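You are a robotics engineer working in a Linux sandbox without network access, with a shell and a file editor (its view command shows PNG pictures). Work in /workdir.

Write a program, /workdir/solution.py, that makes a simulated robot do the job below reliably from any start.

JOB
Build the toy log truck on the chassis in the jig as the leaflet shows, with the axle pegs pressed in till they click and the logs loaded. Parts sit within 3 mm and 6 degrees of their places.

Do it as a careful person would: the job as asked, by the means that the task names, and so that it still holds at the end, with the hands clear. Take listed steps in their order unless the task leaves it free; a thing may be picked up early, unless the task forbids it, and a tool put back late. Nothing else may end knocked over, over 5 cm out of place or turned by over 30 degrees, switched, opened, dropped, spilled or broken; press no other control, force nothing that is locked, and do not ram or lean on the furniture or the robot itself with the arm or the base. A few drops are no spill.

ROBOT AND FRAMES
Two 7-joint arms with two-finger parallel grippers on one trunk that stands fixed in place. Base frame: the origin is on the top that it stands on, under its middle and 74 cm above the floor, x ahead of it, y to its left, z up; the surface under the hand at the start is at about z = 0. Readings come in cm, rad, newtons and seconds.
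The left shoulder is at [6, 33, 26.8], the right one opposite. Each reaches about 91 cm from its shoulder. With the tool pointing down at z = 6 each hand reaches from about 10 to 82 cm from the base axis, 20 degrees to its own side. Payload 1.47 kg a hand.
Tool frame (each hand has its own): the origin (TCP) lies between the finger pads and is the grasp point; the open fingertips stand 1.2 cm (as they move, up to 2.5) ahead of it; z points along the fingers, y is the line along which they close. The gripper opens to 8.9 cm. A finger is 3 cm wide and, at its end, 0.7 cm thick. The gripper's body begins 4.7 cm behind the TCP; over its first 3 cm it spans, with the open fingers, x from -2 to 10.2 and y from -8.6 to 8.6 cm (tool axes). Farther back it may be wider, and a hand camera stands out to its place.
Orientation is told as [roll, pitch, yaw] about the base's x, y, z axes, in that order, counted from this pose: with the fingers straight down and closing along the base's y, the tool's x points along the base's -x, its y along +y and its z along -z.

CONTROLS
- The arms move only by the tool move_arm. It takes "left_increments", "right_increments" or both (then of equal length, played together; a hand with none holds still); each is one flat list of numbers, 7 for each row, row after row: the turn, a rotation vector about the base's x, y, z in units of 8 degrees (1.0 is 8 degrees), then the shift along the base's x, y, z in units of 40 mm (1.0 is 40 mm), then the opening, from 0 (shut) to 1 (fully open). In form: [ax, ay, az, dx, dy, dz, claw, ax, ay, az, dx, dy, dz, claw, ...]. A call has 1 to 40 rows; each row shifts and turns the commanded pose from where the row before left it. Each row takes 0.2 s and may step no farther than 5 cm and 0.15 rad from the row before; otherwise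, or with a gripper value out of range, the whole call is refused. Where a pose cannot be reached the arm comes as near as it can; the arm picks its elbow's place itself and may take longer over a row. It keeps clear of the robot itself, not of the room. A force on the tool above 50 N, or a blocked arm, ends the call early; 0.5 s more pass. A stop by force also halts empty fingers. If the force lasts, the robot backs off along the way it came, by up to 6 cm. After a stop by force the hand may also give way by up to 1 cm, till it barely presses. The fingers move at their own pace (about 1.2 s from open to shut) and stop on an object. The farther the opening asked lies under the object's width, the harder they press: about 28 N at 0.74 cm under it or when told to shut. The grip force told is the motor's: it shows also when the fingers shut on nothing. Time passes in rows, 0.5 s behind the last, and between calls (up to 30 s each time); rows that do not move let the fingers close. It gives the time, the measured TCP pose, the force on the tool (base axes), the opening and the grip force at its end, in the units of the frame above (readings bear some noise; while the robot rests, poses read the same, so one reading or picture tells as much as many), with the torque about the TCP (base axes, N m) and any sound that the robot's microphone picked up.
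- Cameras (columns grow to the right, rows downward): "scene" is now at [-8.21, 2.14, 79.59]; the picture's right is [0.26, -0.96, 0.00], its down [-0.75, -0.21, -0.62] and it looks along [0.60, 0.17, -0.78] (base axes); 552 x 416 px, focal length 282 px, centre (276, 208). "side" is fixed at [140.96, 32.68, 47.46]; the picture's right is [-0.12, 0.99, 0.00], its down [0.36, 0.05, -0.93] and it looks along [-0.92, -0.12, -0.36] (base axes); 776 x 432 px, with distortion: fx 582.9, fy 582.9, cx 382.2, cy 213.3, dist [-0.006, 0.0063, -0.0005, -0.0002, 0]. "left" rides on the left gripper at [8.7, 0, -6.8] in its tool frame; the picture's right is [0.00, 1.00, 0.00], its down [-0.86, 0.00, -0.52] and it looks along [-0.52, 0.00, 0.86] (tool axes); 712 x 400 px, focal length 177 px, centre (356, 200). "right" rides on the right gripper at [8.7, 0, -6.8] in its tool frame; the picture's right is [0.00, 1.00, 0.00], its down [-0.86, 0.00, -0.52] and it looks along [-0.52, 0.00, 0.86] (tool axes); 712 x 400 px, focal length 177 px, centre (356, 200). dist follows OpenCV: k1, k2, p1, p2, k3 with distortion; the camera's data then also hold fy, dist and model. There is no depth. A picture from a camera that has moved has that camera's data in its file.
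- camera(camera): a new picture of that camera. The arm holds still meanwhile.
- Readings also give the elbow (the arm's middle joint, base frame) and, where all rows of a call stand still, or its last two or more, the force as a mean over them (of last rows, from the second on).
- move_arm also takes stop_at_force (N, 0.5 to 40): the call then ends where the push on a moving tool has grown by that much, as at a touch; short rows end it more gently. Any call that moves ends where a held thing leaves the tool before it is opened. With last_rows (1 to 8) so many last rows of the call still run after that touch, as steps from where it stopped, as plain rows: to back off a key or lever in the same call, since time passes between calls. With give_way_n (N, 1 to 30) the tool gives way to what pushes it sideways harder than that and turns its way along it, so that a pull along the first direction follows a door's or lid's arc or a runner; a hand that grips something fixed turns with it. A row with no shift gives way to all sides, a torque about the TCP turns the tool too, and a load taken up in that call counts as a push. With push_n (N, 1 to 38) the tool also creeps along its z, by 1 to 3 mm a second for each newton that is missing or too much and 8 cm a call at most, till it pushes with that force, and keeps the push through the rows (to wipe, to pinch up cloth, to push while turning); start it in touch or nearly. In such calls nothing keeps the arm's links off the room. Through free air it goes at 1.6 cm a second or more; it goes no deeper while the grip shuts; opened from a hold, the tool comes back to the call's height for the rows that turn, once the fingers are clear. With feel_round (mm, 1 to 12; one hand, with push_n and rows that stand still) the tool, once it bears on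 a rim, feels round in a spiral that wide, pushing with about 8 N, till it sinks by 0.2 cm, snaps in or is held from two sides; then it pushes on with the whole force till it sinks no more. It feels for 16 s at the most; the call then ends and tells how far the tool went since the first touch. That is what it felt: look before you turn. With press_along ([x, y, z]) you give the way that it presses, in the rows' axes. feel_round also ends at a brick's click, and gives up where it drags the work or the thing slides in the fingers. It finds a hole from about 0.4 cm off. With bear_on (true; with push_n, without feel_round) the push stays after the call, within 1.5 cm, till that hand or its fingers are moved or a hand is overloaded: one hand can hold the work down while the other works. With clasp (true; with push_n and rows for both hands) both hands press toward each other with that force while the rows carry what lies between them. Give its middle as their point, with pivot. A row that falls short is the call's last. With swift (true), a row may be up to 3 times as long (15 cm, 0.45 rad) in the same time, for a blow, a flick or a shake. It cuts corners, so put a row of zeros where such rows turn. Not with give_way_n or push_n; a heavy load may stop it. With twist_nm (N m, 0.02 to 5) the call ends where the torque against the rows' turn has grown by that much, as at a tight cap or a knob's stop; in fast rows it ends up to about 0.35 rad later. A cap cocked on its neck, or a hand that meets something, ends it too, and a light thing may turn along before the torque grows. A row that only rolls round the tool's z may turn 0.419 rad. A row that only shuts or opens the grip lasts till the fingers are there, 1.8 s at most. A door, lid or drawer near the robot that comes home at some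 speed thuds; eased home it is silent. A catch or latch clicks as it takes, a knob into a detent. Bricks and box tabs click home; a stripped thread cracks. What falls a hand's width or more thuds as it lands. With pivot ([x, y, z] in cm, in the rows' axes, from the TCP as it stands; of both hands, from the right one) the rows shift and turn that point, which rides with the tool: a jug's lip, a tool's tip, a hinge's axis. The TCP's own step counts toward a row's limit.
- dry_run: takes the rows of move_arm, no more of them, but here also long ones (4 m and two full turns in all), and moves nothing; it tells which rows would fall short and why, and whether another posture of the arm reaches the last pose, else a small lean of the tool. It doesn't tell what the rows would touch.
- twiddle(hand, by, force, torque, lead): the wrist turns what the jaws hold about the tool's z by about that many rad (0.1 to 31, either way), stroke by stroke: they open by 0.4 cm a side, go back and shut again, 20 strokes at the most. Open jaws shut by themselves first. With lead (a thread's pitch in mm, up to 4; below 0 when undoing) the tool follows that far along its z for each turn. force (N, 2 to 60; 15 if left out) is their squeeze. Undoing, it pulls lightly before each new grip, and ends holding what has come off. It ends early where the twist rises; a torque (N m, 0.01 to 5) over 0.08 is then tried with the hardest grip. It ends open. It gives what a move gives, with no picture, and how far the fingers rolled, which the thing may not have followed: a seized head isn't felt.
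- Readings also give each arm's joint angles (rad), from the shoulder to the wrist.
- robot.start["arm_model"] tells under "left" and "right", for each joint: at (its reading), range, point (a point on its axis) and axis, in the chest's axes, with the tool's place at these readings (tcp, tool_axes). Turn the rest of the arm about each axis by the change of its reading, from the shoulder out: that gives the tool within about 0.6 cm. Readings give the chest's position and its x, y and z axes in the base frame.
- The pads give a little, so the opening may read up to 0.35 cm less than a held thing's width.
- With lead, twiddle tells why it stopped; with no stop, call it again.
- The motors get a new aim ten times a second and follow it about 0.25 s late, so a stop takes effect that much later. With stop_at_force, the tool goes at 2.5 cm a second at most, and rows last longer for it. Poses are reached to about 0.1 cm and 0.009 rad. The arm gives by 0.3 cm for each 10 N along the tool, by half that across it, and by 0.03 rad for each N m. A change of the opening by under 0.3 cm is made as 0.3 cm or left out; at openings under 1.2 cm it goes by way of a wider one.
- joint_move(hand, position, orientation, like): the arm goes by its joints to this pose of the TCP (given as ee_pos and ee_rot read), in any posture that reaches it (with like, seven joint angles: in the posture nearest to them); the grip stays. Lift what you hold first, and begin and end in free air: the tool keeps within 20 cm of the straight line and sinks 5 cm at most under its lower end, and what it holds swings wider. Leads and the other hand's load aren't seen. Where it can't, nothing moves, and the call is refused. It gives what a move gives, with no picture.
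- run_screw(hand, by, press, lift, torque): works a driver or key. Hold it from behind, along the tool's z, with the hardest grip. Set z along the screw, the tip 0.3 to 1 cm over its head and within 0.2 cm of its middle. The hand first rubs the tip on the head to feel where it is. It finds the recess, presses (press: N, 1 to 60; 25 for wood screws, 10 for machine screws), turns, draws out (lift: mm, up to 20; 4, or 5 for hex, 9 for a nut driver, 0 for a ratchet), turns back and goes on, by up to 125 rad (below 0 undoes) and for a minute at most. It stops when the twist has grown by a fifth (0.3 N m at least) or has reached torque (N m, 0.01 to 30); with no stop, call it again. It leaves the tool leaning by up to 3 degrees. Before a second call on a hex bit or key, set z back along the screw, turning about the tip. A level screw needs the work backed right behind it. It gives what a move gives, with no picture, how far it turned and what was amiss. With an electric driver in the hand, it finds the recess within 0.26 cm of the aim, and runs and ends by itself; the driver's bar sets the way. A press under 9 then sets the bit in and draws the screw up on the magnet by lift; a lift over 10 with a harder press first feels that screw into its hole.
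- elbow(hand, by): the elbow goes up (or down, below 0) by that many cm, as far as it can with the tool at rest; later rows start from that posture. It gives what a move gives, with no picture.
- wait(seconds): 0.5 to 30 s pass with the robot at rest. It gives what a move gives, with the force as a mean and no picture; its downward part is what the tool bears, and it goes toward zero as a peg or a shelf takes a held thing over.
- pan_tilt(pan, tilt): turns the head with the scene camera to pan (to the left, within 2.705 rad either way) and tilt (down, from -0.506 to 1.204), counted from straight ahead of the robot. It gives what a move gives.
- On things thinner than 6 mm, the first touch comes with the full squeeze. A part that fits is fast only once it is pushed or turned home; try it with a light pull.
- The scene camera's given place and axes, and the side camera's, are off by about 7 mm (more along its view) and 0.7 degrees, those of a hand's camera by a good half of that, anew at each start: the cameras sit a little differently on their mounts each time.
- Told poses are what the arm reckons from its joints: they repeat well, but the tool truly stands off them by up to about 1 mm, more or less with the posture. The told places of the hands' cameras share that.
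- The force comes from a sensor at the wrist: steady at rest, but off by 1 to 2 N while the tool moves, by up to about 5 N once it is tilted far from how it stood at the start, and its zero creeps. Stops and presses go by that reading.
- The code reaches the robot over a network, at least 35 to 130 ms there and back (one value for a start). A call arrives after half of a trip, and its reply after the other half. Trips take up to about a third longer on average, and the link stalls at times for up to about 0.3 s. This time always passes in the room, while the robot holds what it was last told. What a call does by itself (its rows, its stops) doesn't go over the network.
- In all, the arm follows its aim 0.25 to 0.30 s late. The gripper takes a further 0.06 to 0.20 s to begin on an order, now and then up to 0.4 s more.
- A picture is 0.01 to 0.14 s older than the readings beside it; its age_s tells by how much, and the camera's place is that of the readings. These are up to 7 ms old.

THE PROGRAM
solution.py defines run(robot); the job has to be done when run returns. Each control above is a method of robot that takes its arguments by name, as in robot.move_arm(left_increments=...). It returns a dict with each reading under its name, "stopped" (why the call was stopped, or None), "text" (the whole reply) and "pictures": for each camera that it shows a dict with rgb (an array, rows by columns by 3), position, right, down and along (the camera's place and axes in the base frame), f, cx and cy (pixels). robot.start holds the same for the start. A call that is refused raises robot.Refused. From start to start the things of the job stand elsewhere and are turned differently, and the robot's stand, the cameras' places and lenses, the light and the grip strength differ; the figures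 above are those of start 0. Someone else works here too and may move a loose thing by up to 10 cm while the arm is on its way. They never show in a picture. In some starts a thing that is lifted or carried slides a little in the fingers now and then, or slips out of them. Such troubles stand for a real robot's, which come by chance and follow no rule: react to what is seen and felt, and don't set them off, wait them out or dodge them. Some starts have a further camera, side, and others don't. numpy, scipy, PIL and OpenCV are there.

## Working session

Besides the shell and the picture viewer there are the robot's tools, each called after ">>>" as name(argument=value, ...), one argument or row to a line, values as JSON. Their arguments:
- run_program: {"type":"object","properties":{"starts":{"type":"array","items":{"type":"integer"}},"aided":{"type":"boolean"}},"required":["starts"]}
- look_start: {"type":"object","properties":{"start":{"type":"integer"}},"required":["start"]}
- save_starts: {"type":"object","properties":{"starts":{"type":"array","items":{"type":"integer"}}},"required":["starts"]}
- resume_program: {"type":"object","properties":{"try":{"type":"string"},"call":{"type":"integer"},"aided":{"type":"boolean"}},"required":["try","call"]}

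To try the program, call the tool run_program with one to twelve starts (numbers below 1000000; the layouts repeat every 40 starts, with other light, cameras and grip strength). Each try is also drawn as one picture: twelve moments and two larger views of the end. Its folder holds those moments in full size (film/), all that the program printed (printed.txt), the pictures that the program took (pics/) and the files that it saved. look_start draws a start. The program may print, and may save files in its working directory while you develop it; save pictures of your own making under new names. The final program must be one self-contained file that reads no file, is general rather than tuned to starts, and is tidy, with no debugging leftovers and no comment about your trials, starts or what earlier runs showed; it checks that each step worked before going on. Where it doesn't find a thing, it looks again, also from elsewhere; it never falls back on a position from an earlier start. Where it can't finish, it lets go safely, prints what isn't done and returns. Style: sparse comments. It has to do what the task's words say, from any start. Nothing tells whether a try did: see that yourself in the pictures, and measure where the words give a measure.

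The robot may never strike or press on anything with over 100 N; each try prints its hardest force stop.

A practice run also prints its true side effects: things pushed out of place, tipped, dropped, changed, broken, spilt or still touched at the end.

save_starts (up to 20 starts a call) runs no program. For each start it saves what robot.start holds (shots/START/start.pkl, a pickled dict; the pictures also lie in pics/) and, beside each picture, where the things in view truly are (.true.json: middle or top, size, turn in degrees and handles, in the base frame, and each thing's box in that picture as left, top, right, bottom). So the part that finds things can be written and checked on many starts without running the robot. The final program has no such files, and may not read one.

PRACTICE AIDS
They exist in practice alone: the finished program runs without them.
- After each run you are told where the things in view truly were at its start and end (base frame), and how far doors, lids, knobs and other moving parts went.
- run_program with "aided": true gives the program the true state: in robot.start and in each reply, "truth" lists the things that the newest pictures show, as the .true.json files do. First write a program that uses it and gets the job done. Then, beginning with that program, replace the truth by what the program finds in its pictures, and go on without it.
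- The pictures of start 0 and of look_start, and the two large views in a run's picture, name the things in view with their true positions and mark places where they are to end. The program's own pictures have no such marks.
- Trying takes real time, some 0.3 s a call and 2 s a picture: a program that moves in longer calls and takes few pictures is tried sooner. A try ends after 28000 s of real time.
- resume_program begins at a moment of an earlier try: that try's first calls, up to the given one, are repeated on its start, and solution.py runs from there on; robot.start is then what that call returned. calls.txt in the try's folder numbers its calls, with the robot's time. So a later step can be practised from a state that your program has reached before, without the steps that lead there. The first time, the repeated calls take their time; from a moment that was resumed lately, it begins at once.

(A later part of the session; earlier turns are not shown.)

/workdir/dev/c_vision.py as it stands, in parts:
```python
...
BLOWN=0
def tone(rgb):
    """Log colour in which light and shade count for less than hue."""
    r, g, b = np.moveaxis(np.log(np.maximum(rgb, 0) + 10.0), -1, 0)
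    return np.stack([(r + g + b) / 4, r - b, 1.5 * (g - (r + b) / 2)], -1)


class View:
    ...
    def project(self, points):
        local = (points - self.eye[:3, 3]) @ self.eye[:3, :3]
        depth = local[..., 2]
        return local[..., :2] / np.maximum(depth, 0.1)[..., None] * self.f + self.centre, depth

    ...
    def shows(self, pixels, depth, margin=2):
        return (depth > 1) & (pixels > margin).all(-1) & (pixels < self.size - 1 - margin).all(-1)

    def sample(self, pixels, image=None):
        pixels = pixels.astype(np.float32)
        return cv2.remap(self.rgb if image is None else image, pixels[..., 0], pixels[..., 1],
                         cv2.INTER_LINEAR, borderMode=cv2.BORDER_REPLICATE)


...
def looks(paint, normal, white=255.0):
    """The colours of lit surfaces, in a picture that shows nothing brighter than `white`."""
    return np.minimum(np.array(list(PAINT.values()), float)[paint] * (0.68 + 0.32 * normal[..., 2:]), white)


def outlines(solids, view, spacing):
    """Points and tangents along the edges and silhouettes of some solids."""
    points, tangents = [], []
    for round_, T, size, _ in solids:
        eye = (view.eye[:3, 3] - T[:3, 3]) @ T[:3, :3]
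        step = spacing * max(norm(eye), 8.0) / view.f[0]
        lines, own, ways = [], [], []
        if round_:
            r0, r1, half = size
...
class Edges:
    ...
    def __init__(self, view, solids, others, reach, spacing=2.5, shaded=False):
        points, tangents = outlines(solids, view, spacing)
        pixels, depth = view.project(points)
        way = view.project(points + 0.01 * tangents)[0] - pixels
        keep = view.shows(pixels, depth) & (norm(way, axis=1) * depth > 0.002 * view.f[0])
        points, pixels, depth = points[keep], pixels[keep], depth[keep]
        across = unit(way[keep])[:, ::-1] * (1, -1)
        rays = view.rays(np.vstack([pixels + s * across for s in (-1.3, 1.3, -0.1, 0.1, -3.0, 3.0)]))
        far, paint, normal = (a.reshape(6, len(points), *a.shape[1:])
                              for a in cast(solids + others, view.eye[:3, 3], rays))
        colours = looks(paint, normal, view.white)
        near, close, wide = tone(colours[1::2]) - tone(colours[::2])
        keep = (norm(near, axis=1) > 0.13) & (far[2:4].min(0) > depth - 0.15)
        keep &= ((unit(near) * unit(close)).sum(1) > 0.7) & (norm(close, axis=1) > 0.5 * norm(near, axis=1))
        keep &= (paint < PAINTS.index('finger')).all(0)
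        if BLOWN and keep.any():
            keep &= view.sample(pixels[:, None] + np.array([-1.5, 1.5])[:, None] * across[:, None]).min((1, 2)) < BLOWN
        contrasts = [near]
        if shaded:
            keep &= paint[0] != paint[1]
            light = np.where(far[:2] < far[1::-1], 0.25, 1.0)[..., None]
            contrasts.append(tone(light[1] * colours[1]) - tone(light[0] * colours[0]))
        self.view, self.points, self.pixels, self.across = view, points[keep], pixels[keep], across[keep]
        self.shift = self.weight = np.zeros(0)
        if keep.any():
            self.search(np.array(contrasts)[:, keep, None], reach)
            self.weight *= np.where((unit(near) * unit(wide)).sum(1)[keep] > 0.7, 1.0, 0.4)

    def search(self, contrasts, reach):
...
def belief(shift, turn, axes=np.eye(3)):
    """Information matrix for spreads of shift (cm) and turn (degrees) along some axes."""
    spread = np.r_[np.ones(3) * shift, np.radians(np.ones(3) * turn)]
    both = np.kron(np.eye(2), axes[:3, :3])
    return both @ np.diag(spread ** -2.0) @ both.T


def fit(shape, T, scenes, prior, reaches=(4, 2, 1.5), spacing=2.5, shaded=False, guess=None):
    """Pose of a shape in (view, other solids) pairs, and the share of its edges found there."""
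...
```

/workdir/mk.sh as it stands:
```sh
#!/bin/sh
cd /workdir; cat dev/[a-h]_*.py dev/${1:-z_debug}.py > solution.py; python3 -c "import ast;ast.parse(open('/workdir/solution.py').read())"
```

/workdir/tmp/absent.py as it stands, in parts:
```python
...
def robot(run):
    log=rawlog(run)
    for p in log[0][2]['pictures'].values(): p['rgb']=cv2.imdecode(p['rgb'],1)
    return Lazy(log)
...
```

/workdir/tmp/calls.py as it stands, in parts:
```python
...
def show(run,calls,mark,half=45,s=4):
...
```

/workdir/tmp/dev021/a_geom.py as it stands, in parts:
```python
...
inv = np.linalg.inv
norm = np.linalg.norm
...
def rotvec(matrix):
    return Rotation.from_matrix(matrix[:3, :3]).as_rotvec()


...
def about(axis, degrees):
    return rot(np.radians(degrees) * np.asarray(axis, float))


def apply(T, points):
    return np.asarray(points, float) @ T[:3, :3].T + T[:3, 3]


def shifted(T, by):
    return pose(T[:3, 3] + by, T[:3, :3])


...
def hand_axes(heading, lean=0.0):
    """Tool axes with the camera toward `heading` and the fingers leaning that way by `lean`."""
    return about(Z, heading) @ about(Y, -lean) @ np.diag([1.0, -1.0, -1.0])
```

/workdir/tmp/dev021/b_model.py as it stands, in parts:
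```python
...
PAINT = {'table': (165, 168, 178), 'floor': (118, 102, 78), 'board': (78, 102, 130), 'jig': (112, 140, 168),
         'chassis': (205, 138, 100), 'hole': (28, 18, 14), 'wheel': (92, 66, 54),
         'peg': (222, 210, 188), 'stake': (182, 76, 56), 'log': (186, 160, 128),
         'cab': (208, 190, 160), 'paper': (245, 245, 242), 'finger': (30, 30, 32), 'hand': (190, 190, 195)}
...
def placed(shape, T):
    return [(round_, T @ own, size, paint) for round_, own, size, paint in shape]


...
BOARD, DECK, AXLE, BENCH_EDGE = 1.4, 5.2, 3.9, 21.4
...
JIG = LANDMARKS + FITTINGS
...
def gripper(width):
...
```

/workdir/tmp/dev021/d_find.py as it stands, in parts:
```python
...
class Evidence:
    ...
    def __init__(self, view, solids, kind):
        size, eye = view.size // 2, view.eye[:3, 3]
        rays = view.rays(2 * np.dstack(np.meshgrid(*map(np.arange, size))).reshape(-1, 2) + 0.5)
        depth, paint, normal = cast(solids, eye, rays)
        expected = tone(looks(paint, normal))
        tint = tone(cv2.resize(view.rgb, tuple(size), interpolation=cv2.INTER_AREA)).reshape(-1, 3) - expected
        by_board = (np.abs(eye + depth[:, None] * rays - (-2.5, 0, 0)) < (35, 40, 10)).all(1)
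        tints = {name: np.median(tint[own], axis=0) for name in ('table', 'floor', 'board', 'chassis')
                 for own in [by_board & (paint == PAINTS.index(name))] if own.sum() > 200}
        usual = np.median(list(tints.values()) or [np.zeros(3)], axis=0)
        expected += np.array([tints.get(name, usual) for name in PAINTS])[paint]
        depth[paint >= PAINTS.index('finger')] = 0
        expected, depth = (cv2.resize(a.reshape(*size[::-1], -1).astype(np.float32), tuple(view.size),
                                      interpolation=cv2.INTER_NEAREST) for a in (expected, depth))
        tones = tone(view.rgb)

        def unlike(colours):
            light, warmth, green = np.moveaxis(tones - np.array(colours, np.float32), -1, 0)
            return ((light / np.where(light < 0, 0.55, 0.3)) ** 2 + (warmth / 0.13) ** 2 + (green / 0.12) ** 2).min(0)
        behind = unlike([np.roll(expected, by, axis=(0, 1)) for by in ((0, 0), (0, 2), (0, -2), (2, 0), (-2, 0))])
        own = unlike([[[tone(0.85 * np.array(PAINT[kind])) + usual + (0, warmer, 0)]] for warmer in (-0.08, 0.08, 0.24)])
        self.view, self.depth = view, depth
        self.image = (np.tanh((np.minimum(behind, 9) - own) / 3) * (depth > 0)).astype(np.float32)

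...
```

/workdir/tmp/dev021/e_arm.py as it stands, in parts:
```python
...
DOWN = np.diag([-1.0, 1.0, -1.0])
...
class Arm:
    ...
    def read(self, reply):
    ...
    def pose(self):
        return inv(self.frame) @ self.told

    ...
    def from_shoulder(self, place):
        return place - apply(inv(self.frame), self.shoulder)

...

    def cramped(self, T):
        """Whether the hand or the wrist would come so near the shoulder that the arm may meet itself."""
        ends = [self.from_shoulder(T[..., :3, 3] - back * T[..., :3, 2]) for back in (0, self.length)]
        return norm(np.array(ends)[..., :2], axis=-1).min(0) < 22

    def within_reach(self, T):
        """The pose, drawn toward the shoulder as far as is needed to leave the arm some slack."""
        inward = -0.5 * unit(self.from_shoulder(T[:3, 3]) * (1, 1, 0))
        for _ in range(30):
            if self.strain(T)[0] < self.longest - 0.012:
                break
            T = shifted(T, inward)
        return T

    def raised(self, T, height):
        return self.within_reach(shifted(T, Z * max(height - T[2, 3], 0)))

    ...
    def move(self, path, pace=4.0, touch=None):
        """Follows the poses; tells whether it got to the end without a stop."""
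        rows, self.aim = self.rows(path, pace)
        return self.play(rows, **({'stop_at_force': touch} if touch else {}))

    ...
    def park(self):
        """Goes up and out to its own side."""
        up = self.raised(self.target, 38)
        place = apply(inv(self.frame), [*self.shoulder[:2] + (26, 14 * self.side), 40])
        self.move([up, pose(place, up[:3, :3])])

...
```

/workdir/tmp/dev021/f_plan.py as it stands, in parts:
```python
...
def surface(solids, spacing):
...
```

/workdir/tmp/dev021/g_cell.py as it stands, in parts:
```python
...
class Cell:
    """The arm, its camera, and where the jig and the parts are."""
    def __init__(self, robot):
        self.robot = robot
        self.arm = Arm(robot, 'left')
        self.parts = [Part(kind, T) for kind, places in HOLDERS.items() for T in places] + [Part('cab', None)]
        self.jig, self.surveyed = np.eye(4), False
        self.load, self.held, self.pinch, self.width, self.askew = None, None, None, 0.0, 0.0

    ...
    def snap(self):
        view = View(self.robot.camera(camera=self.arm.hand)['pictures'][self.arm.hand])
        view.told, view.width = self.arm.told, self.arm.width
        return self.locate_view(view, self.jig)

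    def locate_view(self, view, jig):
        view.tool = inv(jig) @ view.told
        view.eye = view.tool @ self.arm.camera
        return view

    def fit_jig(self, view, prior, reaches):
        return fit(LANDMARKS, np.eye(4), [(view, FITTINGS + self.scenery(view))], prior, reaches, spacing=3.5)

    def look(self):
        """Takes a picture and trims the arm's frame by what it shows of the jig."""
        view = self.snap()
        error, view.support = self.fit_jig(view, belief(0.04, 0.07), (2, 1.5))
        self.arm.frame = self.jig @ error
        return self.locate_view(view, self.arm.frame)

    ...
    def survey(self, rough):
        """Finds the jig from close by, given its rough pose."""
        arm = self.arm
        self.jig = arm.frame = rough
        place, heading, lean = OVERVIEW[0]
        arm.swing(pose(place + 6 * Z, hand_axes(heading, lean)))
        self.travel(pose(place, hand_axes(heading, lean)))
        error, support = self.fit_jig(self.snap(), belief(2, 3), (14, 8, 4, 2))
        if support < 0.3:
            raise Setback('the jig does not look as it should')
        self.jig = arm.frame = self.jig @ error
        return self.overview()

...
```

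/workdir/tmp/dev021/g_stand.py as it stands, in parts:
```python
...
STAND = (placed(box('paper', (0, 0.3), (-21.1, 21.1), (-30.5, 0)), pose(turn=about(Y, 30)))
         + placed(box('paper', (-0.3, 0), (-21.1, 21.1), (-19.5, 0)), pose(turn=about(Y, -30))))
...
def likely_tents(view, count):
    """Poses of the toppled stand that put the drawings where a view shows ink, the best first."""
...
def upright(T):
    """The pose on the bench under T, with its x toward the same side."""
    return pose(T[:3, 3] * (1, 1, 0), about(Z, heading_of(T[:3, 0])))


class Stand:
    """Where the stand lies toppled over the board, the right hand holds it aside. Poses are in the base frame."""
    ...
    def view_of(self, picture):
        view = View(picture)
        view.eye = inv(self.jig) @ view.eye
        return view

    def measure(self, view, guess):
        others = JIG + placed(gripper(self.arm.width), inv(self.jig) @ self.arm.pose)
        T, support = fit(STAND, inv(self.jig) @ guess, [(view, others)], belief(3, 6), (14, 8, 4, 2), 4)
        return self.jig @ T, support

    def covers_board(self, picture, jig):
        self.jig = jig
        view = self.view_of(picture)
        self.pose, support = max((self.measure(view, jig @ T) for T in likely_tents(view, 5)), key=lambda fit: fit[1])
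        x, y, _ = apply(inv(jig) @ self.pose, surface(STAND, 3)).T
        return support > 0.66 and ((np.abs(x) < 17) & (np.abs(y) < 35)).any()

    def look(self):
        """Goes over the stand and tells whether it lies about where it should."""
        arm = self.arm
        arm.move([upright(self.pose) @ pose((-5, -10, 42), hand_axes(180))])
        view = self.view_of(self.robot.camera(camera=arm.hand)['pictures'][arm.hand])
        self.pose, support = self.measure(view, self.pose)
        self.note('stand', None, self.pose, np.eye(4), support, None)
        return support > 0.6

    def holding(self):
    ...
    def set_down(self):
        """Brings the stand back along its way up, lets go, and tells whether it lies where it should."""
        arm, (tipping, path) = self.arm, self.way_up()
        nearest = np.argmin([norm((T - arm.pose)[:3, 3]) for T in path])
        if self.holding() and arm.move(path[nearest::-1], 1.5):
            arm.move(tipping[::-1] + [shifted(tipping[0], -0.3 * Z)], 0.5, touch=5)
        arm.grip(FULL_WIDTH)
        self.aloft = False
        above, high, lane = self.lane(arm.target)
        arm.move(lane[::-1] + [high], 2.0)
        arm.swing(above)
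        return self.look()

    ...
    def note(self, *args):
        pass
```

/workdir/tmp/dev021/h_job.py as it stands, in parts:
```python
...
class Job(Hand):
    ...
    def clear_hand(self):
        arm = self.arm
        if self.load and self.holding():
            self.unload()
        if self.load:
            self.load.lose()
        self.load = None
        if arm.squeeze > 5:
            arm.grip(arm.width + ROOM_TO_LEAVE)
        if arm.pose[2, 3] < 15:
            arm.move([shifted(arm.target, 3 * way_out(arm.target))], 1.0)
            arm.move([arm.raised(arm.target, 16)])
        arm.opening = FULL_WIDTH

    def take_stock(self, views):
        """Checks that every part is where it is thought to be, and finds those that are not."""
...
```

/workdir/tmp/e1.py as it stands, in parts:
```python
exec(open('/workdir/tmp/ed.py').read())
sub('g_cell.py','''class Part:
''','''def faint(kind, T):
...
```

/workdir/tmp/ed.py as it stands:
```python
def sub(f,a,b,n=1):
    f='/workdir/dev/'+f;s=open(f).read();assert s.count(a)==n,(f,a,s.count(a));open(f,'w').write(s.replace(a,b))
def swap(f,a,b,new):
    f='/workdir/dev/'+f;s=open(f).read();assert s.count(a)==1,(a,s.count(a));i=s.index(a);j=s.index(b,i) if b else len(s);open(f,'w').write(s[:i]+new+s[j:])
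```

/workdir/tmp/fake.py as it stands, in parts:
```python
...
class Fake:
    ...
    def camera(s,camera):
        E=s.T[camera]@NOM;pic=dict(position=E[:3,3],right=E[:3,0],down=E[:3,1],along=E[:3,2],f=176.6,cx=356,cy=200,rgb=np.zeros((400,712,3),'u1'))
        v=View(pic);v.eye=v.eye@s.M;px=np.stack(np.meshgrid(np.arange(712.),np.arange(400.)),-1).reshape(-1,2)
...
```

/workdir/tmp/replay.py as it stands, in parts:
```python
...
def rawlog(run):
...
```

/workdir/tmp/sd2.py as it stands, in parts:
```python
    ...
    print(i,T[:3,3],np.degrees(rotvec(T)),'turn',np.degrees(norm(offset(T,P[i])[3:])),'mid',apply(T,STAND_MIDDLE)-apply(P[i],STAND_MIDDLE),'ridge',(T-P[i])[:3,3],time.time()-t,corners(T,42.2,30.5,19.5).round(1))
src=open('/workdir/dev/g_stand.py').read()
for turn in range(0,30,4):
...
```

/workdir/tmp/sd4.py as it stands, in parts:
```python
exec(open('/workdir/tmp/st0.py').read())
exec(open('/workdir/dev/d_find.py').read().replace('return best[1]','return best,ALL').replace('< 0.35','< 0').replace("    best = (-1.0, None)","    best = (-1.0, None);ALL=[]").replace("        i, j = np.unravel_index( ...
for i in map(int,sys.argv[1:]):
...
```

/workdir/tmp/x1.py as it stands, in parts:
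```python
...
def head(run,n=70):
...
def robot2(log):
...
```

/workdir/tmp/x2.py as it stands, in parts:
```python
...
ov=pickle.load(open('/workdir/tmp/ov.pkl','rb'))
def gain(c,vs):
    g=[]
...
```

```bash
cd /workdir && export OMP_NUM_THREADS=1 OPENBLAS_NUM_THREADS=1; python3 - <<'E'
exec(open('/workdir/tmp/ed.py').read())
sub('c_vision.py','''        if BLOWN and keep.any():
            keep &= view.sample(pixels[:, None] + np.array([-1.5, 1.5])[:, None] * across[:, None]).min((1, 2)) < BLOWN
''','''        if keep.any():
            line = pixels[:, None] + np.linspace(-reach, reach, 5)[:, None] * across[:, None]
            keep &= view.sample(line).min((1, 2)) < WASHED_OUT
''')
sub('c_vision.py','''BLOWN=0
def tone(rgb):''','''WASHED_OUT = 235


def tone(rgb):''')
sub('c_vision.py','''def outlines(solids''','''def white_level(view):
    """The brightest colour, on the scale of the paints, that a view's exposure can show."""
    pixels, depth = view.project(np.array([list(itertools.product(range(-16, 12, 2), range(-32, 33, 2), [BOARD]))]))
    return 255 * PAINT['board'][1] / np.percentile(view.sample(pixels)[view.shows(pixels, depth), 1], 55)


def outlines(solids''')
sub('d_find.py','expected = tone(looks(paint, normal))','expected = tone(looks(paint, normal, view.white))')
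sub('d_find.py','''        own = unlike([[[tone(0.85 * np.array(PAINT[kind])) + usual + (0, warmer, 0)]] for warmer in (-0.08, 0.08, 0.24)])
''','''        colour = tone(np.minimum(0.85 * np.array(PAINT[kind]), view.white)) + usual
        own = unlike([[[colour + (0, warmer, 0)]] for warmer in (-0.08, 0.08, 0.24)])
''')
sub('g_cell.py','''        self.jig, self.surveyed = np.eye(4), False
''','''        self.jig, self.surveyed, self.white = np.eye(4), False, 255.0
''')
sub('g_cell.py','''        view.eye = view.tool @ self.arm.camera
''','''        view.eye, view.white = view.tool @ self.arm.camera, self.white
''')
sub('g_cell.py','''        error, support = self.fit_jig(self.snap(), belief(2, 3), (14, 8, 4, 2))
''','''        view = self.snap()
        self.white = view.white = white_level(view)
        error, support = self.fit_jig(view, belief(2, 3), (14, 8, 4, 2))
''')
E
cat > tmp/x3.py <<'E'
exec(open('/workdir/tmp/x2.py').read().split("for run in sys")[0])
rs=[]
for run in ov:
    c=Cell(robot2(head(run,1)));c.jig,c.arm.camera,vs=ov[run]
    for v in vs: v.rgb=v.rgb.astype('f');v.white=255.
    g=gain(c,vs);v=vs[0];v.eye=shifted(v.eye,(1.5,-1,0));rs.append((g,255/white_level(v)))
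rs=np.array(sorted(rs));print(np.c_[rs,rs[:,1]/rs[:,0]].round(2).T)
E
timeout 500 python3 tmp/x3.py
```

```text
[[0.92 0.93 0.96 1.03 1.03 1.05 1.05 1.06 1.06 1.06 1.07 1.07 1.09 1.1  1.11 1.11 1.11 1.13 1.13 1.14 1.14 1.14 1.15 1.15 1.16 1.16 1.16 1.17 1.17 1.18 1.18 1.18 1.19
  1.19 1.19 1.2  1.22 1.22 1.23 1.25 1.27 1.28 1.29 1.29 1.31 1.41 1.46 2.15]
 [1.02 1.1  1.01 1.12 1.19 1.07 1.17 1.   1.14 1.22 1.11 1.19 1.15 1.23 1.12 1.15 1.23 1.11 1.18 1.19 1.24 1.3  1.27 1.36 1.21 1.33 1.36 1.18 1.29 1.16 1.23 1.36 1.34
  1.34 1.36 1.22 1.35 1.37 1.32 1.22 1.45 1.29 1.29 1.48 1.5  1.48 1.5  2.28]
 [1.1  1.18 1.05 1.09 1.15 1.02 1.12 0.94 1.08 1.15 1.04 1.11 1.06 1.12 1.01 1.04 1.11 0.98 1.05 1.04 1.09 1.14 1.11 1.19 1.05 1.15 1.17 1.01 1.1  0.99 1.05 1.16 1.13
  1.13 1.14 1.02 1.11 1.12 1.08 0.97 1.13 1.01 0.99 1.14 1.14 1.05 1.03 1.06]]
```

```bash
cd /workdir && export OMP_NUM_THREADS=1 OPENBLAS_NUM_THREADS=1; python3 - <<'E'
exec(open('/workdir/tmp/ed.py').read())
sub('c_vision.py','np.percentile(view.sample(pixels)[view.shows(pixels, depth), 1], 55)','np.median(view.sample(pixels)[view.shows(pixels, depth), 1])')
E
grep -E "STOP|SETBACK|TEXT|REFUSED" runs/021_start144/notes.txt | cut -c1-330 | head -30
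```

```text
[717 1238s] TEXT move_arm left hand out of reach, approached as far as the arm can: row 8 (row 8: the arm would meet the robot's body; short by 0.6 cm and 0.035 rad)
[717 1238s] SETBACK the hand was stopped on its way 0.00
[718 1238s] TEXT move_arm left hand out of reach, approached as far as the arm can: row 2 (row 2: the arm would meet the robot's body; short by 0.7 cm and 0.0 rad)
[720 1242s] TEXT move_arm left hand out of reach, approached as far as the arm can: row 7 (row 7: the arm would meet the robot's body; short by 1.7 cm and 0.105 rad)
[720 1242s] SETBACK the hand was stopped on its way 0.00
[721 1243s] TEXT move_arm left hand out of reach, approached as far as the arm can: row 5 (row 5: the arm would meet the robot's body; short by 0.2 cm and 0.122 rad)
[721 1243s] SETBACK the hand was stopped on its way 0.00
[722 1244s] TEXT move_arm left hand out of reach, approached as far as the arm can: row 3 (row 3: the arm would meet the robot's body; short by 0.2 cm and 0.14 rad)
[722 1244s] SETBACK the hand was stopped on its way 0.00
[723 1245s] TEXT move_arm left hand out of reach, approached as far as the arm can: row 3 (row 3: the arm would meet the robot's body; short by 0.2 cm and 0.14 rad)
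[723 1245s] SETBACK the hand was stopped on its way 0.00
[724 1247s] TEXT move_arm left hand out of reach, approached as far as the arm can: row 3 (row 3: the arm would meet the robot's body; short by 0.2 cm and 0.14 rad)
[724 1247s] SETBACK the hand was stopped on its way 0.00
```

```bash
cd /workdir && export OMP_NUM_THREADS=1 OPENBLAS_NUM_THREADS=1; python3 - <<'E'
exec(open('/workdir/tmp/replay.py').read())
np.set_printoptions(precision=2,suppress=True,linewidth=200)
log=rawlog('021_start144')
for i in range(704,729):
    n,k,r=log[i]
    if n=='camera' or 'left_ee_pos' not in r: print(i,n,r.get('refused','')); continue
    R=Rotation.from_euler('xyz',r['left_ee_rot']).as_matrix()@DOWN
    print(i,n[:4],len(k.get('left_increments',[]))//7,np.array(r['left_ee_pos']),'z',R[:,2],'x',R[:,0],np.array(r['left_joint angles']),np.array(r['left_elbow']))
print(log[0][2]['arm_model']['left']['range'])
E
```

```text
704 join 0 [-10.51  50.88  17.84] z [-0. -0. -1.] x [-0.67  0.74 -0.  ] [-1.33 -1.18 -0.82  2.77 -0.75  1.45  0.7 ] [-3.8   8.9  41.19]
705 move 3 [-10.47  50.86  12.82] z [ 0. -0. -1.] x [-0.67  0.74 -0.  ] [-1.36 -1.14 -0.97  2.86 -0.89  1.31  0.71] [-3.6   9.2  41.81]
706 camera 
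707 move 6 [-1.11 62.59 12.87] z [-0. -0. -1.] x [-0.67  0.74 -0.  ] [-0.81 -0.73 -1.    2.71 -0.72  1.03  1.07] [-9.31 23.33 50.52]
708 move 2 [-1.15 62.59 17.83] z [ 0.  0. -1.] x [-0.67  0.74  0.  ] [-0.85 -0.81 -0.87  2.63 -0.64  1.19  1.05] [-9.61 21.49 49.4 ]
709 join 0 [-1.2  62.53 17.84] z [ 0. -0. -1.] x [-0.67  0.74 -0.  ] [-0.77 -0.89 -0.92  2.62 -0.71  1.25  1.11] [-11.81  21.6   47.8 ]
710 move 3 [-1.22 62.5  12.8 ] z [-0. -0. -1.] x [-0.67  0.74 -0.  ] [-0.74 -0.81 -1.06  2.7  -0.8   1.09  1.13] [-11.5   23.1   48.82]
711 camera 
712 move 9 [-23.01  42.81  12.86] z [-0. -0. -1.] x [-0.67  0.74 -0.  ] [-1.75 -0.79 -1.05  2.7  -0.79  1.07  0.12] [ 5.01 13.4  49.19]
713 move 2 [-23.03  42.86  17.91] z [-0. -0. -1.] x [-0.67  0.75 -0.  ] [-1.78 -0.86 -0.92  2.62 -0.69  1.23  0.09] [ 6.09 12.41 48.33]
714 join 0 [-23.03  42.86  17.92] z [ 0. -0. -1.] x [-0.67  0.74 -0.  ] [-1.78 -0.86 -0.92  2.62 -0.69  1.24  0.09] [ 6.09 12.41 48.33]
715 move 3 [-23.08  42.81  12.81] z [ 0. -0. -1.] x [-0.67  0.74 -0.  ] [-1.76 -0.78 -1.05  2.69 -0.78  1.06  0.1 ] [ 4.99 13.6  49.4 ]
716 camera 
717 move 24 [-3.51 42.4  12.84] z [-0.  0. -1.] x [-0.44  0.9   0.  ] [-1.81 -1.7  -0.6   3.16 -0.61  1.68  0.23] [10.19  3.5  27.4 ]
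718 move 4 [-3.46 42.41 13.74] z [ 0.  0. -1.] x [-0.44  0.9   0.  ] [-1.81 -1.67 -0.56  3.14 -0.56  1.68  0.22] [10.19  3.59 28.3 ]
719 move 1 [-3.43 42.41 16.06] z [-0. -0. -1.] x [-0.44  0.9  -0.  ] [-2.   -1.54 -0.31  3.09 -0.31  1.59  0.02] [16.48  5.8  32.61]
720 move 40 [ 1.51 39.99 27.03] z [ 0.03 -0.03 -1.  ] x [-0.21  0.98 -0.04] [-1.8  -1.5  -0.12  2.75 -0.1   1.93 -0.05] [11.91  4.71 33.9 ]
721 move 40 [ 2.   39.78 27.02] z [ 0.02 -0.03 -1.  ] x [-0.5   0.87 -0.04] [-1.92 -1.51 -0.06  2.76 -0.05  1.93  0.15] [15.71  5.8  33.89]
722 move 40 [ 1.99 39.78 27.03] z [ 0.02 -0.03 -1.  ] x [-0.5   0.87 -0.04] [-1.92 -1.51 -0.06  2.76 -0.05  1.93  0.15] [15.71  5.7  33.9 ]
723 move 40 [ 1.99 39.78 27.03] z [ 0.02 -0.03 -1.  ] x [-0.5   0.87 -0.04] [-1.92 -1.51 -0.06  2.76 -0.05  1.93  0.15] [15.71  5.7  33.9 ]
724 move 40 [ 1.97 39.8  27.13] z [ 0.02 -0.03 -1.  ] x [-0.5   0.87 -0.04] [-1.92 -1.5  -0.06  2.75 -0.05  1.93  0.15] [15.6   5.8  33.91]
725 move 1 [ 1.97 39.8  27.13] z [ 0.02 -0.03 -1.  ] x [-0.5   0.87 -0.04] [-1.92 -1.51 -0.06  2.75 -0.05  1.93  0.15] [15.6   5.8  33.91]
726 move 11 [32.08 47.01 39.92] z [ 0.02 -0.04 -1.  ] x [-0.5   0.87 -0.04] [-2.13 -1.11  0.67  1.98  0.71  2.09  0.68] [21.69 13.9  43.39]
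727 pan_ 0 [32.01 47.01 39.93] z [ 0.03 -0.03 -1.  ] x [-0.5   0.87 -0.04] [-2.12 -1.12  0.66  1.99  0.71  2.09  0.68] [21.6  13.89 43.4 ]
728 move 0 [32.01 47.01 39.92] z [ 0.03 -0.03 -1.  ] x [-0.5   0.87 -0.04] [-2.12 -1.12  0.66  1.99  0.71  2.09  0.68] [21.6  13.8  43.41]
[[-3.05433, 3.05433], [-2.02458, 2.05949], [-3.05433, 3.05433], [-0.05236, 3.15905], [-3.05433, 3.05433], [-1.65806, 3.10669], [-3.05433, 3.05433]]
```

```bash
cd /workdir && export OMP_NUM_THREADS=1 OPENBLAS_NUM_THREADS=1; grep -n cramped dev/*.py; python3 - <<'E'
exec(open('/workdir/tmp/ed.py').read())
swap('e_arm.py','    def cramped(','    def within_reach','''    def cramped(self, T):
        """Whether the hand or the wrist is so near the shoulder, or behind it, that the arm may meet itself."""
        ends = np.array([self.from_shoulder(T[..., :3, 3] - back * T[..., :3, 2]) for back in (0, self.length)])
        return ((norm(ends[..., :2], axis=-1) < 22) | (ends @ self.frame[0, :3] < 0)).any(0)

''')
sub('h_job.py','''            arm.move([arm.raised(arm.target, 16)])
''','''            arm.move([arm.raised(arm.target, 16)])
        if arm.cramped(arm.pose):
            arm.park()
''')
# the stand
sub('g_stand.py','''    def measure(self, view, guess):
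        others = JIG + placed(gripper(self.arm.width), inv(self.jig) @ self.arm.pose)
        T, support = fit(STAND, inv(self.jig) @ guess, [(view, others)], belief(3, 6), (14, 8, 4, 2), 4)
        return self.jig @ T, support

    def covers_board(self, picture, jig):
        self.jig = jig
        view = self.view_of(picture)
        self.pose, support = max((self.measure(view, jig @ T) for T in likely_tents(view, 5)), key=lambda fit: fit[1])
        x, y, _ = apply(inv(jig) @ self.pose, surface(STAND, 3)).T
        return support > 0.66 and ((np.abs(x) < 17) & (np.abs(y) < 35)).any()

    def look(self):
        """Goes over the stand and tells whether it lies about where it should."""
        arm = self.arm
        arm.move([upright(self.pose) @ pose((-5, -10, 42), hand_axes(180))])
        view = self.view_of(self.robot.camera(camera=arm.hand)['pictures'][arm.hand])
        self.pose, support = self.measure(view, self.pose)
        self.note('stand', None, self.pose, np.eye(4), support, None)
        return support > 0.6
''','''    def measure(self, view, guesses):
        """Takes the best of the fits from some guesses in the jig's frame, and tells whether it is a good one."""
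        scenes = [(view, JIG + placed(gripper(self.arm.width), inv(self.jig) @ self.arm.pose))]
        T, support = max((fit(STAND, T, scenes, belief(3, 6), (14, 8, 4, 2), 4) for T in guesses),
                         key=lambda found: found[1])
        self.note('stand', None, self.jig @ T, np.eye(4), support, None)
        self.pose = self.jig @ T
        return support > 0.66

    def covers_board(self, picture, jig):
        self.jig = jig
        view = self.view_of(picture)
        toppled = self.measure(view, likely_tents(view, 5))
        x, y, _ = apply(inv(jig) @ self.pose, surface(STAND, 3)).T
        return toppled and ((np.abs(x) < 17) & (np.abs(y) < 35)).any()

    def look(self):
        """Goes over the stand and tells whether it finds it lying there."""
        arm = self.arm
        arm.move([upright(self.pose) @ pose((-5, -10, 42), hand_axes(180))])
        view = self.view_of(self.robot.camera(camera=arm.hand)['pictures'][arm.hand])
        return self.measure(view, [inv(self.jig) @ self.pose]) or self.measure(view, likely_tents(view, 5))
''')
sub('g_stand.py','arm.move(tipping[::-1] + [shifted(tipping[0], -0.3 * Z)], 0.5, touch=5)','arm.move(tipping[::-1], 0.5, touch=12)')
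E
cat > tmp/x4.py <<'E'
exec(open('/workdir/tmp/x1.py').read().split("if __name__")[0])
for run in sys.argv[1:]:
    log=rawlog(run);l=[l for l in open(f'/workdir/runs/{run}/notes.txt') if 'JIG' in l][0]
    J=pose(eval(re.search(r'JIG (\[.*?\])',l)[1]),about(Z,45))
    s=Stand(robot2(log));s.note=lambda tag,p,T,ref,v,view:print(tag,T[:3,3],np.degrees(rotvec(T)),f'{v:.2f}')
    print(run,s.covers_board(log[0][2]['pictures']['scene'],J))
    for i,(n,k,r) in enumerate(log):
        if n!='camera' and 'right_ee_pos' in r: s.arm.read(r)
        if n=='camera' and 'right' in r['pictures']:
            p=r['pictures']['right'];v=s.view_of({**p,'rgb':cv2.imdecode(p['rgb'],1)});t=time.time()
            print(i,s.measure(v,likely_tents(v,5)),round(time.time()-t,1))
E
timeout 500 python3 tmp/x4.py 021_start90464 021_start144 021_start90290 019_start64
```

```text
dev/e_arm.py:68:    def cramped(self, T):
dev/g_cell.py:149:        costs[(down > 0.15 * ahead) | (down < -0.8 * ahead) | (arm.strain(tools)[0] > 0.96) | arm.cramped(tools)] = np.inf
stand [35.656  4.394 23.08 ] [ 2.866 11.798 -4.405] 0.93
021_start90464 True
stand [35.786  4.288 24.252] [ 3.275 11.571 -5.308] 0.96
4 True 1.0
stand [33.833 -6.67  20.732] [-2.327 18.53  16.576] 0.97
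451 True 1.0
stand [37.887  3.479 24.18 ] [ 3.119 11.207 -4.006] 0.97
021_start144 True
stand [35.79   4.217 24.052] [ 2.968 11.375 -4.48 ] 0.94
4 True 0.9
stand [31.817 -2.585 20.422] [-0.036 18.657  0.173] 0.93
735 True 0.9
stand [ 37.414 -18.149  19.65 ] [-0.52  18.158  1.584] 0.89
021_start90290 True
stand [ 36.444 -17.576  20.517] [-0.449 18.156  2.257] 0.96
4 True 0.8
stand [ 35.608 -16.769  20.492] [-1.647 18.095  9.132] 0.96
619 True 0.8
stand [36.171  3.761 24.73 ] [ 3.29  11.21  -5.415] 0.97
019_start64 True
stand [36.436  4.099 24.391] [ 3.405 10.835 -5.304] 0.98
4 True 0.9
stand [ 46.618 -35.42   20.337] [-3.948 18.666 20.978] 0.08
14 False 0.8
stand [32.447  5.845 23.933] [-1.093  9.821 16.419] 0.98
437 True 0.8
```

```bash
cd /workdir && export OMP_NUM_THREADS=1 OPENBLAS_NUM_THREADS=1; ./mk.sh; head -30 tmp/blind.py; timeout 500 python3 tmp/blind.py 0 20 24 2>&1 | tail -8
```

```text
"""picture-free run of the job logic: python3 tmp/blind.py LAYOUTS"""
import sys,io,contextlib,time;sys.path.insert(0,'/workdir/tmp')
from fake import *
class V: support=1
class Blind(S.Job):
    def find_board(s): return None
    def survey(s,p):
        s.jig=s.arm.frame=s.robot.J;s.surveyed=True;s.arm.swing(pose((2,4,33),hand_axes(-90,25)));s.out=[];return s.overview()
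    def look(s):
        v=V();v.tool=s.arm.pose;return v
    def true(s,part): return inv(s.jig)@s.robot.parts[s.parts.index(part)][1]
    def see(s,part,T,*a,**k):
        L=s.true(part)
        if part.kind!='cab': L=pose(L[:3,3],turn_onto(T[:3,2],L[:3,2]*np.sign(L[:3,2]@T[:3,2]))@T[:3,:3])
        return L,1
    def check_load(s): return False
    def is_there(s,p,v): return near(p.kind,s.true(p),p.pose,.3,6)
    def find(s,part,views):
        part.pose=s.true(part);n=len(s.look_at(part.middle));s.out+=[f'views{n}']*(n<3);return True
    def take(s,part,plan):
        start,grip,width=part.pose,plan.approach,plan.width;T=start@grip;st,bd,tw=s.arm.strain(T)
        if part.kind=='cab': s.out.append(f'cab@{len(STEPS)-len(s.missing())}(c{plan.cost:.0f}{"A"*(plan.room>2)} l{angle(T[:3,2],-Z):.0f} s{st:.2f})')
        s.out+=[f'{part.kind}{plan.cost:.0f}']*int(part.kind!='cab' and plan.cost>9)
        if os.environ.get('V'): print(part.kind,start[:3,3].round(1),f'c{plan.cost:.1f} head {np.degrees(np.arctan2(T[1,0],T[0,0])):.0f} lean {np.degrees(np.arcsin(T[2,0])):.0f} st {st:.2f} bd {bd:.2f} tw {tw:.1f} ->',plan.end[:3,3].round(1),plan.end[:3,0].round(1),np.round(s.arm.strain(plan.end@plan.grip),2),file=sys.stderr)
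        super().take(part,plan)
    def shove(s,part):
        n=s.parts.index(part);old=part.middle;super().shove(part)
        if part.pose is None: s.robot.parts[n][1]=shifted(s.robot.parts[n][1],s.jig[:3,:3]@(part.lost_at-old));s.out.append(f'shove{(part.lost_at-old).round(1)}')
    def note(s,tag,*a):
        if tag.startswith('SETBACK'): s.out.append(tag)
0 [] 509s cab@5(c5 l16 s0.96) cab@8(c3 l15 s0.91) log10
20 [] 485s cab@8(c11 l29 s0.96) log11
24 [] 485s cab@8(c6 l30 s0.93) log11
```

>>> run_program(
  starts=[144,90464,64],
  aided=true,
)

```text
start 144: the program ran to its end; ended at 661 s after 460 calls; force stops 0; side effects: none; picture: runs/022_start144/film.png
truly, at the start (base frame, cm): log truck cab middle [78.5, -1.8, 4.3], turned -10.0 degrees; walnut truck wheel middle [59.7, 1.7, 3.9], turned 45.0 degrees; walnut truck wheel middle [34.4, 27.3, 3.9], turned -135.0 degrees; walnut truck wheel middle [54.1, -3.9, 3.9], turned 45.0 degrees; walnut truck wheel middle [28.6, 21.5, 3.9], turned 45.0 degrees; red stake middle [65.1, -3.5, 4.3], turned 135.0 degrees; red stake middle [61.2, -7.4, 4.3], turned 135.0 degrees; red stake middle [69.0, -7.4, 4.3], turned 135.0 degrees; red stake middle [65.1, -11.3, 4.3], turned 135.0 degrees; oak toy log middle [24.1, 27.5, 2.5], turned 135.0 degrees; oak toy log middle [20.2, 31.4, 2.5], turned 135.0 degrees; oak toy log middle [32.2, 39.9, 2.5], turned 135.0 degrees; headed axle peg middle [67.8, 10.0, 3.2], turned -135.0 degrees; headed axle peg middle [42.5, 35.3, 3.2], turned -138.0 degrees; headed axle peg middle [64.3, 6.4, 3.2], turned -135.0 degrees; headed axle peg middle [39.0, 31.7, 3.2], turned 47.0 degrees
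truly, at the end (base frame, cm): log truck cab middle [51.3, 18.9, 8.1], turned 135.0 degrees; walnut truck wheel middle [54.9, 16.0, 3.9], turned -135.0 degrees; walnut truck wheel middle [48.5, 22.4, 3.9], turned -135.0 degrees; walnut truck wheel middle [45.9, 6.9, 3.9], turned 43.0 degrees; walnut truck wheel middle [39.4, 13.3, 3.9], turned 45.0 degrees; red stake middle [44.1, 15.9, 6.8], turned 165.0 degrees; red stake middle [38.5, 10.3, 6.8], turned 105.0 degrees; red stake middle [48.5, 11.6, 6.8], turned 165.0 degrees; red stake middle [42.8, 6.0, 6.8], turned 150.0 degrees; oak toy log middle [42.5, 11.9, 6.3], turned -45.0 degrees; oak toy log middle [43.6, 11.1, 8.0], turned -45.0 degrees; oak toy log middle [44.4, 10.0, 6.3], turned 135.0 degrees; headed axle peg middle [54.6, 16.3, 3.9], turned -135.0 degrees; headed axle peg middle [48.8, 22.1, 3.9], turned -135.0 degrees; headed axle peg middle [45.5, 7.2, 3.9], turned -135.0 degrees; headed axle peg middle [39.7, 13.0, 3.9], turned 45.0 degrees
The truck is built.

start 90464: the program ran to its end; ended at 2369 s after 1365 calls; force stops 0; side effects: truck log on the floor; picture: runs/022_start90464/film.png
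truly, at the start (base frame, cm): log truck cab middle [78.5, -1.8, 4.3], turned -10.0 degrees; walnut truck wheel middle [59.7, 1.7, 3.9], turned 45.0 degrees; walnut truck wheel middle [34.4, 27.3, 3.9], turned -135.0 degrees; walnut truck wheel middle [54.1, -3.9, 3.9], turned 45.0 degrees; walnut truck wheel middle [28.6, 21.5, 3.9], turned 45.0 degrees; red stake middle [65.1, -3.5, 4.3], turned 135.0 degrees; red stake middle [61.2, -7.4, 4.3], turned 135.0 degrees; red stake middle [69.0, -7.4, 4.3], turned 135.0 degrees; red stake middle [65.1, -11.3, 4.3], turned 135.0 degrees; oak toy log middle [24.1, 27.5, 2.5], turned 135.0 degrees; oak toy log middle [20.2, 31.4, 2.5], turned 135.0 degrees; oak toy log middle [32.2, 39.9, 2.5], turned 135.0 degrees; headed axle peg middle [67.8, 10.0, 3.2], turned -135.0 degrees; headed axle peg middle [42.5, 35.3, 3.2], turned -138.0 degrees; headed axle peg middle [64.3, 6.4, 3.2], turned -135.0 degrees; headed axle peg middle [39.0, 31.7, 3.2], turned 47.0 degrees
truly, at the end (base frame, cm): log truck cab middle [51.3, 18.8, 8.1], turned 135.0 degrees; walnut truck wheel middle [54.9, 15.9, 3.9], turned -135.0 degrees; walnut truck wheel middle [48.5, 22.4, 3.9], turned -135.0 degrees; walnut truck wheel middle [45.9, 6.9, 3.9], turned 45.0 degrees; walnut truck wheel middle [39.4, 13.3, 3.9], turned 45.0 degrees; red stake middle [44.2, 15.9, 6.8], turned 165.0 degrees; red stake middle [38.5, 10.4, 6.8], turned 105.0 degrees; red stake middle [42.8, 6.0, 6.8], turned -149.0 degrees; red stake middle [48.4, 11.6, 6.8], turned 165.0 degrees; oak toy log middle [44.4, 10.2, 6.3], turned -45.0 degrees; oak toy log middle [16.7, 28.0, 2.5], turned 138.0 degrees; oak toy log middle [-1.8, 73.2, -72.9], turned 139.0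 degrees; headed axle peg middle [54.7, 16.2, 3.9], turned -135.0 degrees; headed axle peg middle [48.8, 22.1, 3.9], turned -135.0 degrees; headed axle peg middle [45.5, 7.2, 3.9], turned -135.0 degrees; headed axle peg middle [39.7, 13.1, 3.9], turned 45.0 degrees
Setback: the wheel slipped out of the fingers
Setback: the stake slipped out of the fingers
Setback: the log slipped out of the fingers
Setback: the log slipped out of the fingers
Setback: the log slipped out of the fingers
Setback: the log slipped out of the fingers
Setback: the fingers met something at the log
Setback: the fingers met something at the log
Setback: the fingers met something at the log
Setback: the fingers met something at the log
Setback: the fingers met something at the log
Not in place: 2 x log

start 64: the program ran to its end; ended at 763 s after 479 calls; force stops 0; side effects: none; picture: runs/022_start64/film.png
truly, at the start (base frame, cm): log truck cab middle [78.5, -1.8, 4.3], turned -10.0 degrees; walnut truck wheel middle [59.7, 1.7, 3.9], turned 45.0 degrees; walnut truck wheel middle [34.4, 27.3, 3.9], turned -135.0 degrees; walnut truck wheel middle [54.1, -3.9, 3.9], turned 45.0 degrees; walnut truck wheel middle [28.6, 21.5, 3.9], turned 45.0 degrees; red stake middle [65.1, -3.5, 4.3], turned 135.0 degrees; red stake middle [61.2, -7.4, 4.3], turned 135.0 degrees; red stake middle [69.0, -7.4, 4.3], turned 135.0 degrees; red stake middle [65.1, -11.3, 4.3], turned 135.0 degrees; oak toy log middle [24.1, 27.5, 2.5], turned 135.0 degrees; oak toy log middle [20.2, 31.4, 2.5], turned 135.0 degrees; oak toy log middle [32.2, 39.9, 2.5], turned 135.0 degrees; headed axle peg middle [67.8, 10.0, 3.2], turned -135.0 degrees; headed axle peg middle [42.5, 35.3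, 3.2], turned -138.0 degrees; headed axle peg middle [64.3, 6.4, 3.2], turned -135.0 degrees; headed axle peg middle [39.0, 31.7, 3.2], turned 47.0 degrees
truly, at the end (base frame, cm): log truck cab middle [51.4, 18.8, 8.1], turned 134.0 degrees; walnut truck wheel middle [55.0, 15.9, 3.9], turned -136.0 degrees; walnut truck wheel middle [48.5, 22.4, 3.9], turned -138.0 degrees; walnut truck wheel middle [45.8, 6.9, 3.9], turned 42.0 degrees; walnut truck wheel middle [39.4, 13.4, 3.9], turned 45.0 degrees; red stake middle [44.1, 16.0, 6.8], turned 164.0 degrees; red stake middle [38.5, 10.5, 6.8], turned 149.0 degrees; red stake middle [48.5, 11.6, 6.8], turned 164.0 degrees; red stake middle [42.8, 6.1, 6.8], turned 150.0 degrees; oak toy log middle [42.6, 12.1, 6.3], turned -46.0 degrees; oak toy log middle [43.5, 11.0, 8.0], turned -46.0 degrees; oak toy log middle [44.5, 10.2, 6.3], turned 134.0 degrees; headed axle peg middle [54.6, 16.2, 3.9], turned -135.0 degrees; headed axle peg middle [48.9, 22.1, 3.9], turned -135.0 degrees; headed axle peg middle [45.5, 7.2, 3.9], turned -135.0 degrees; headed axle peg middle [39.7, 13.1, 3.9], turned 45.0 degrees
Setback: the log slipped out of the fingers
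The truck is built.
```

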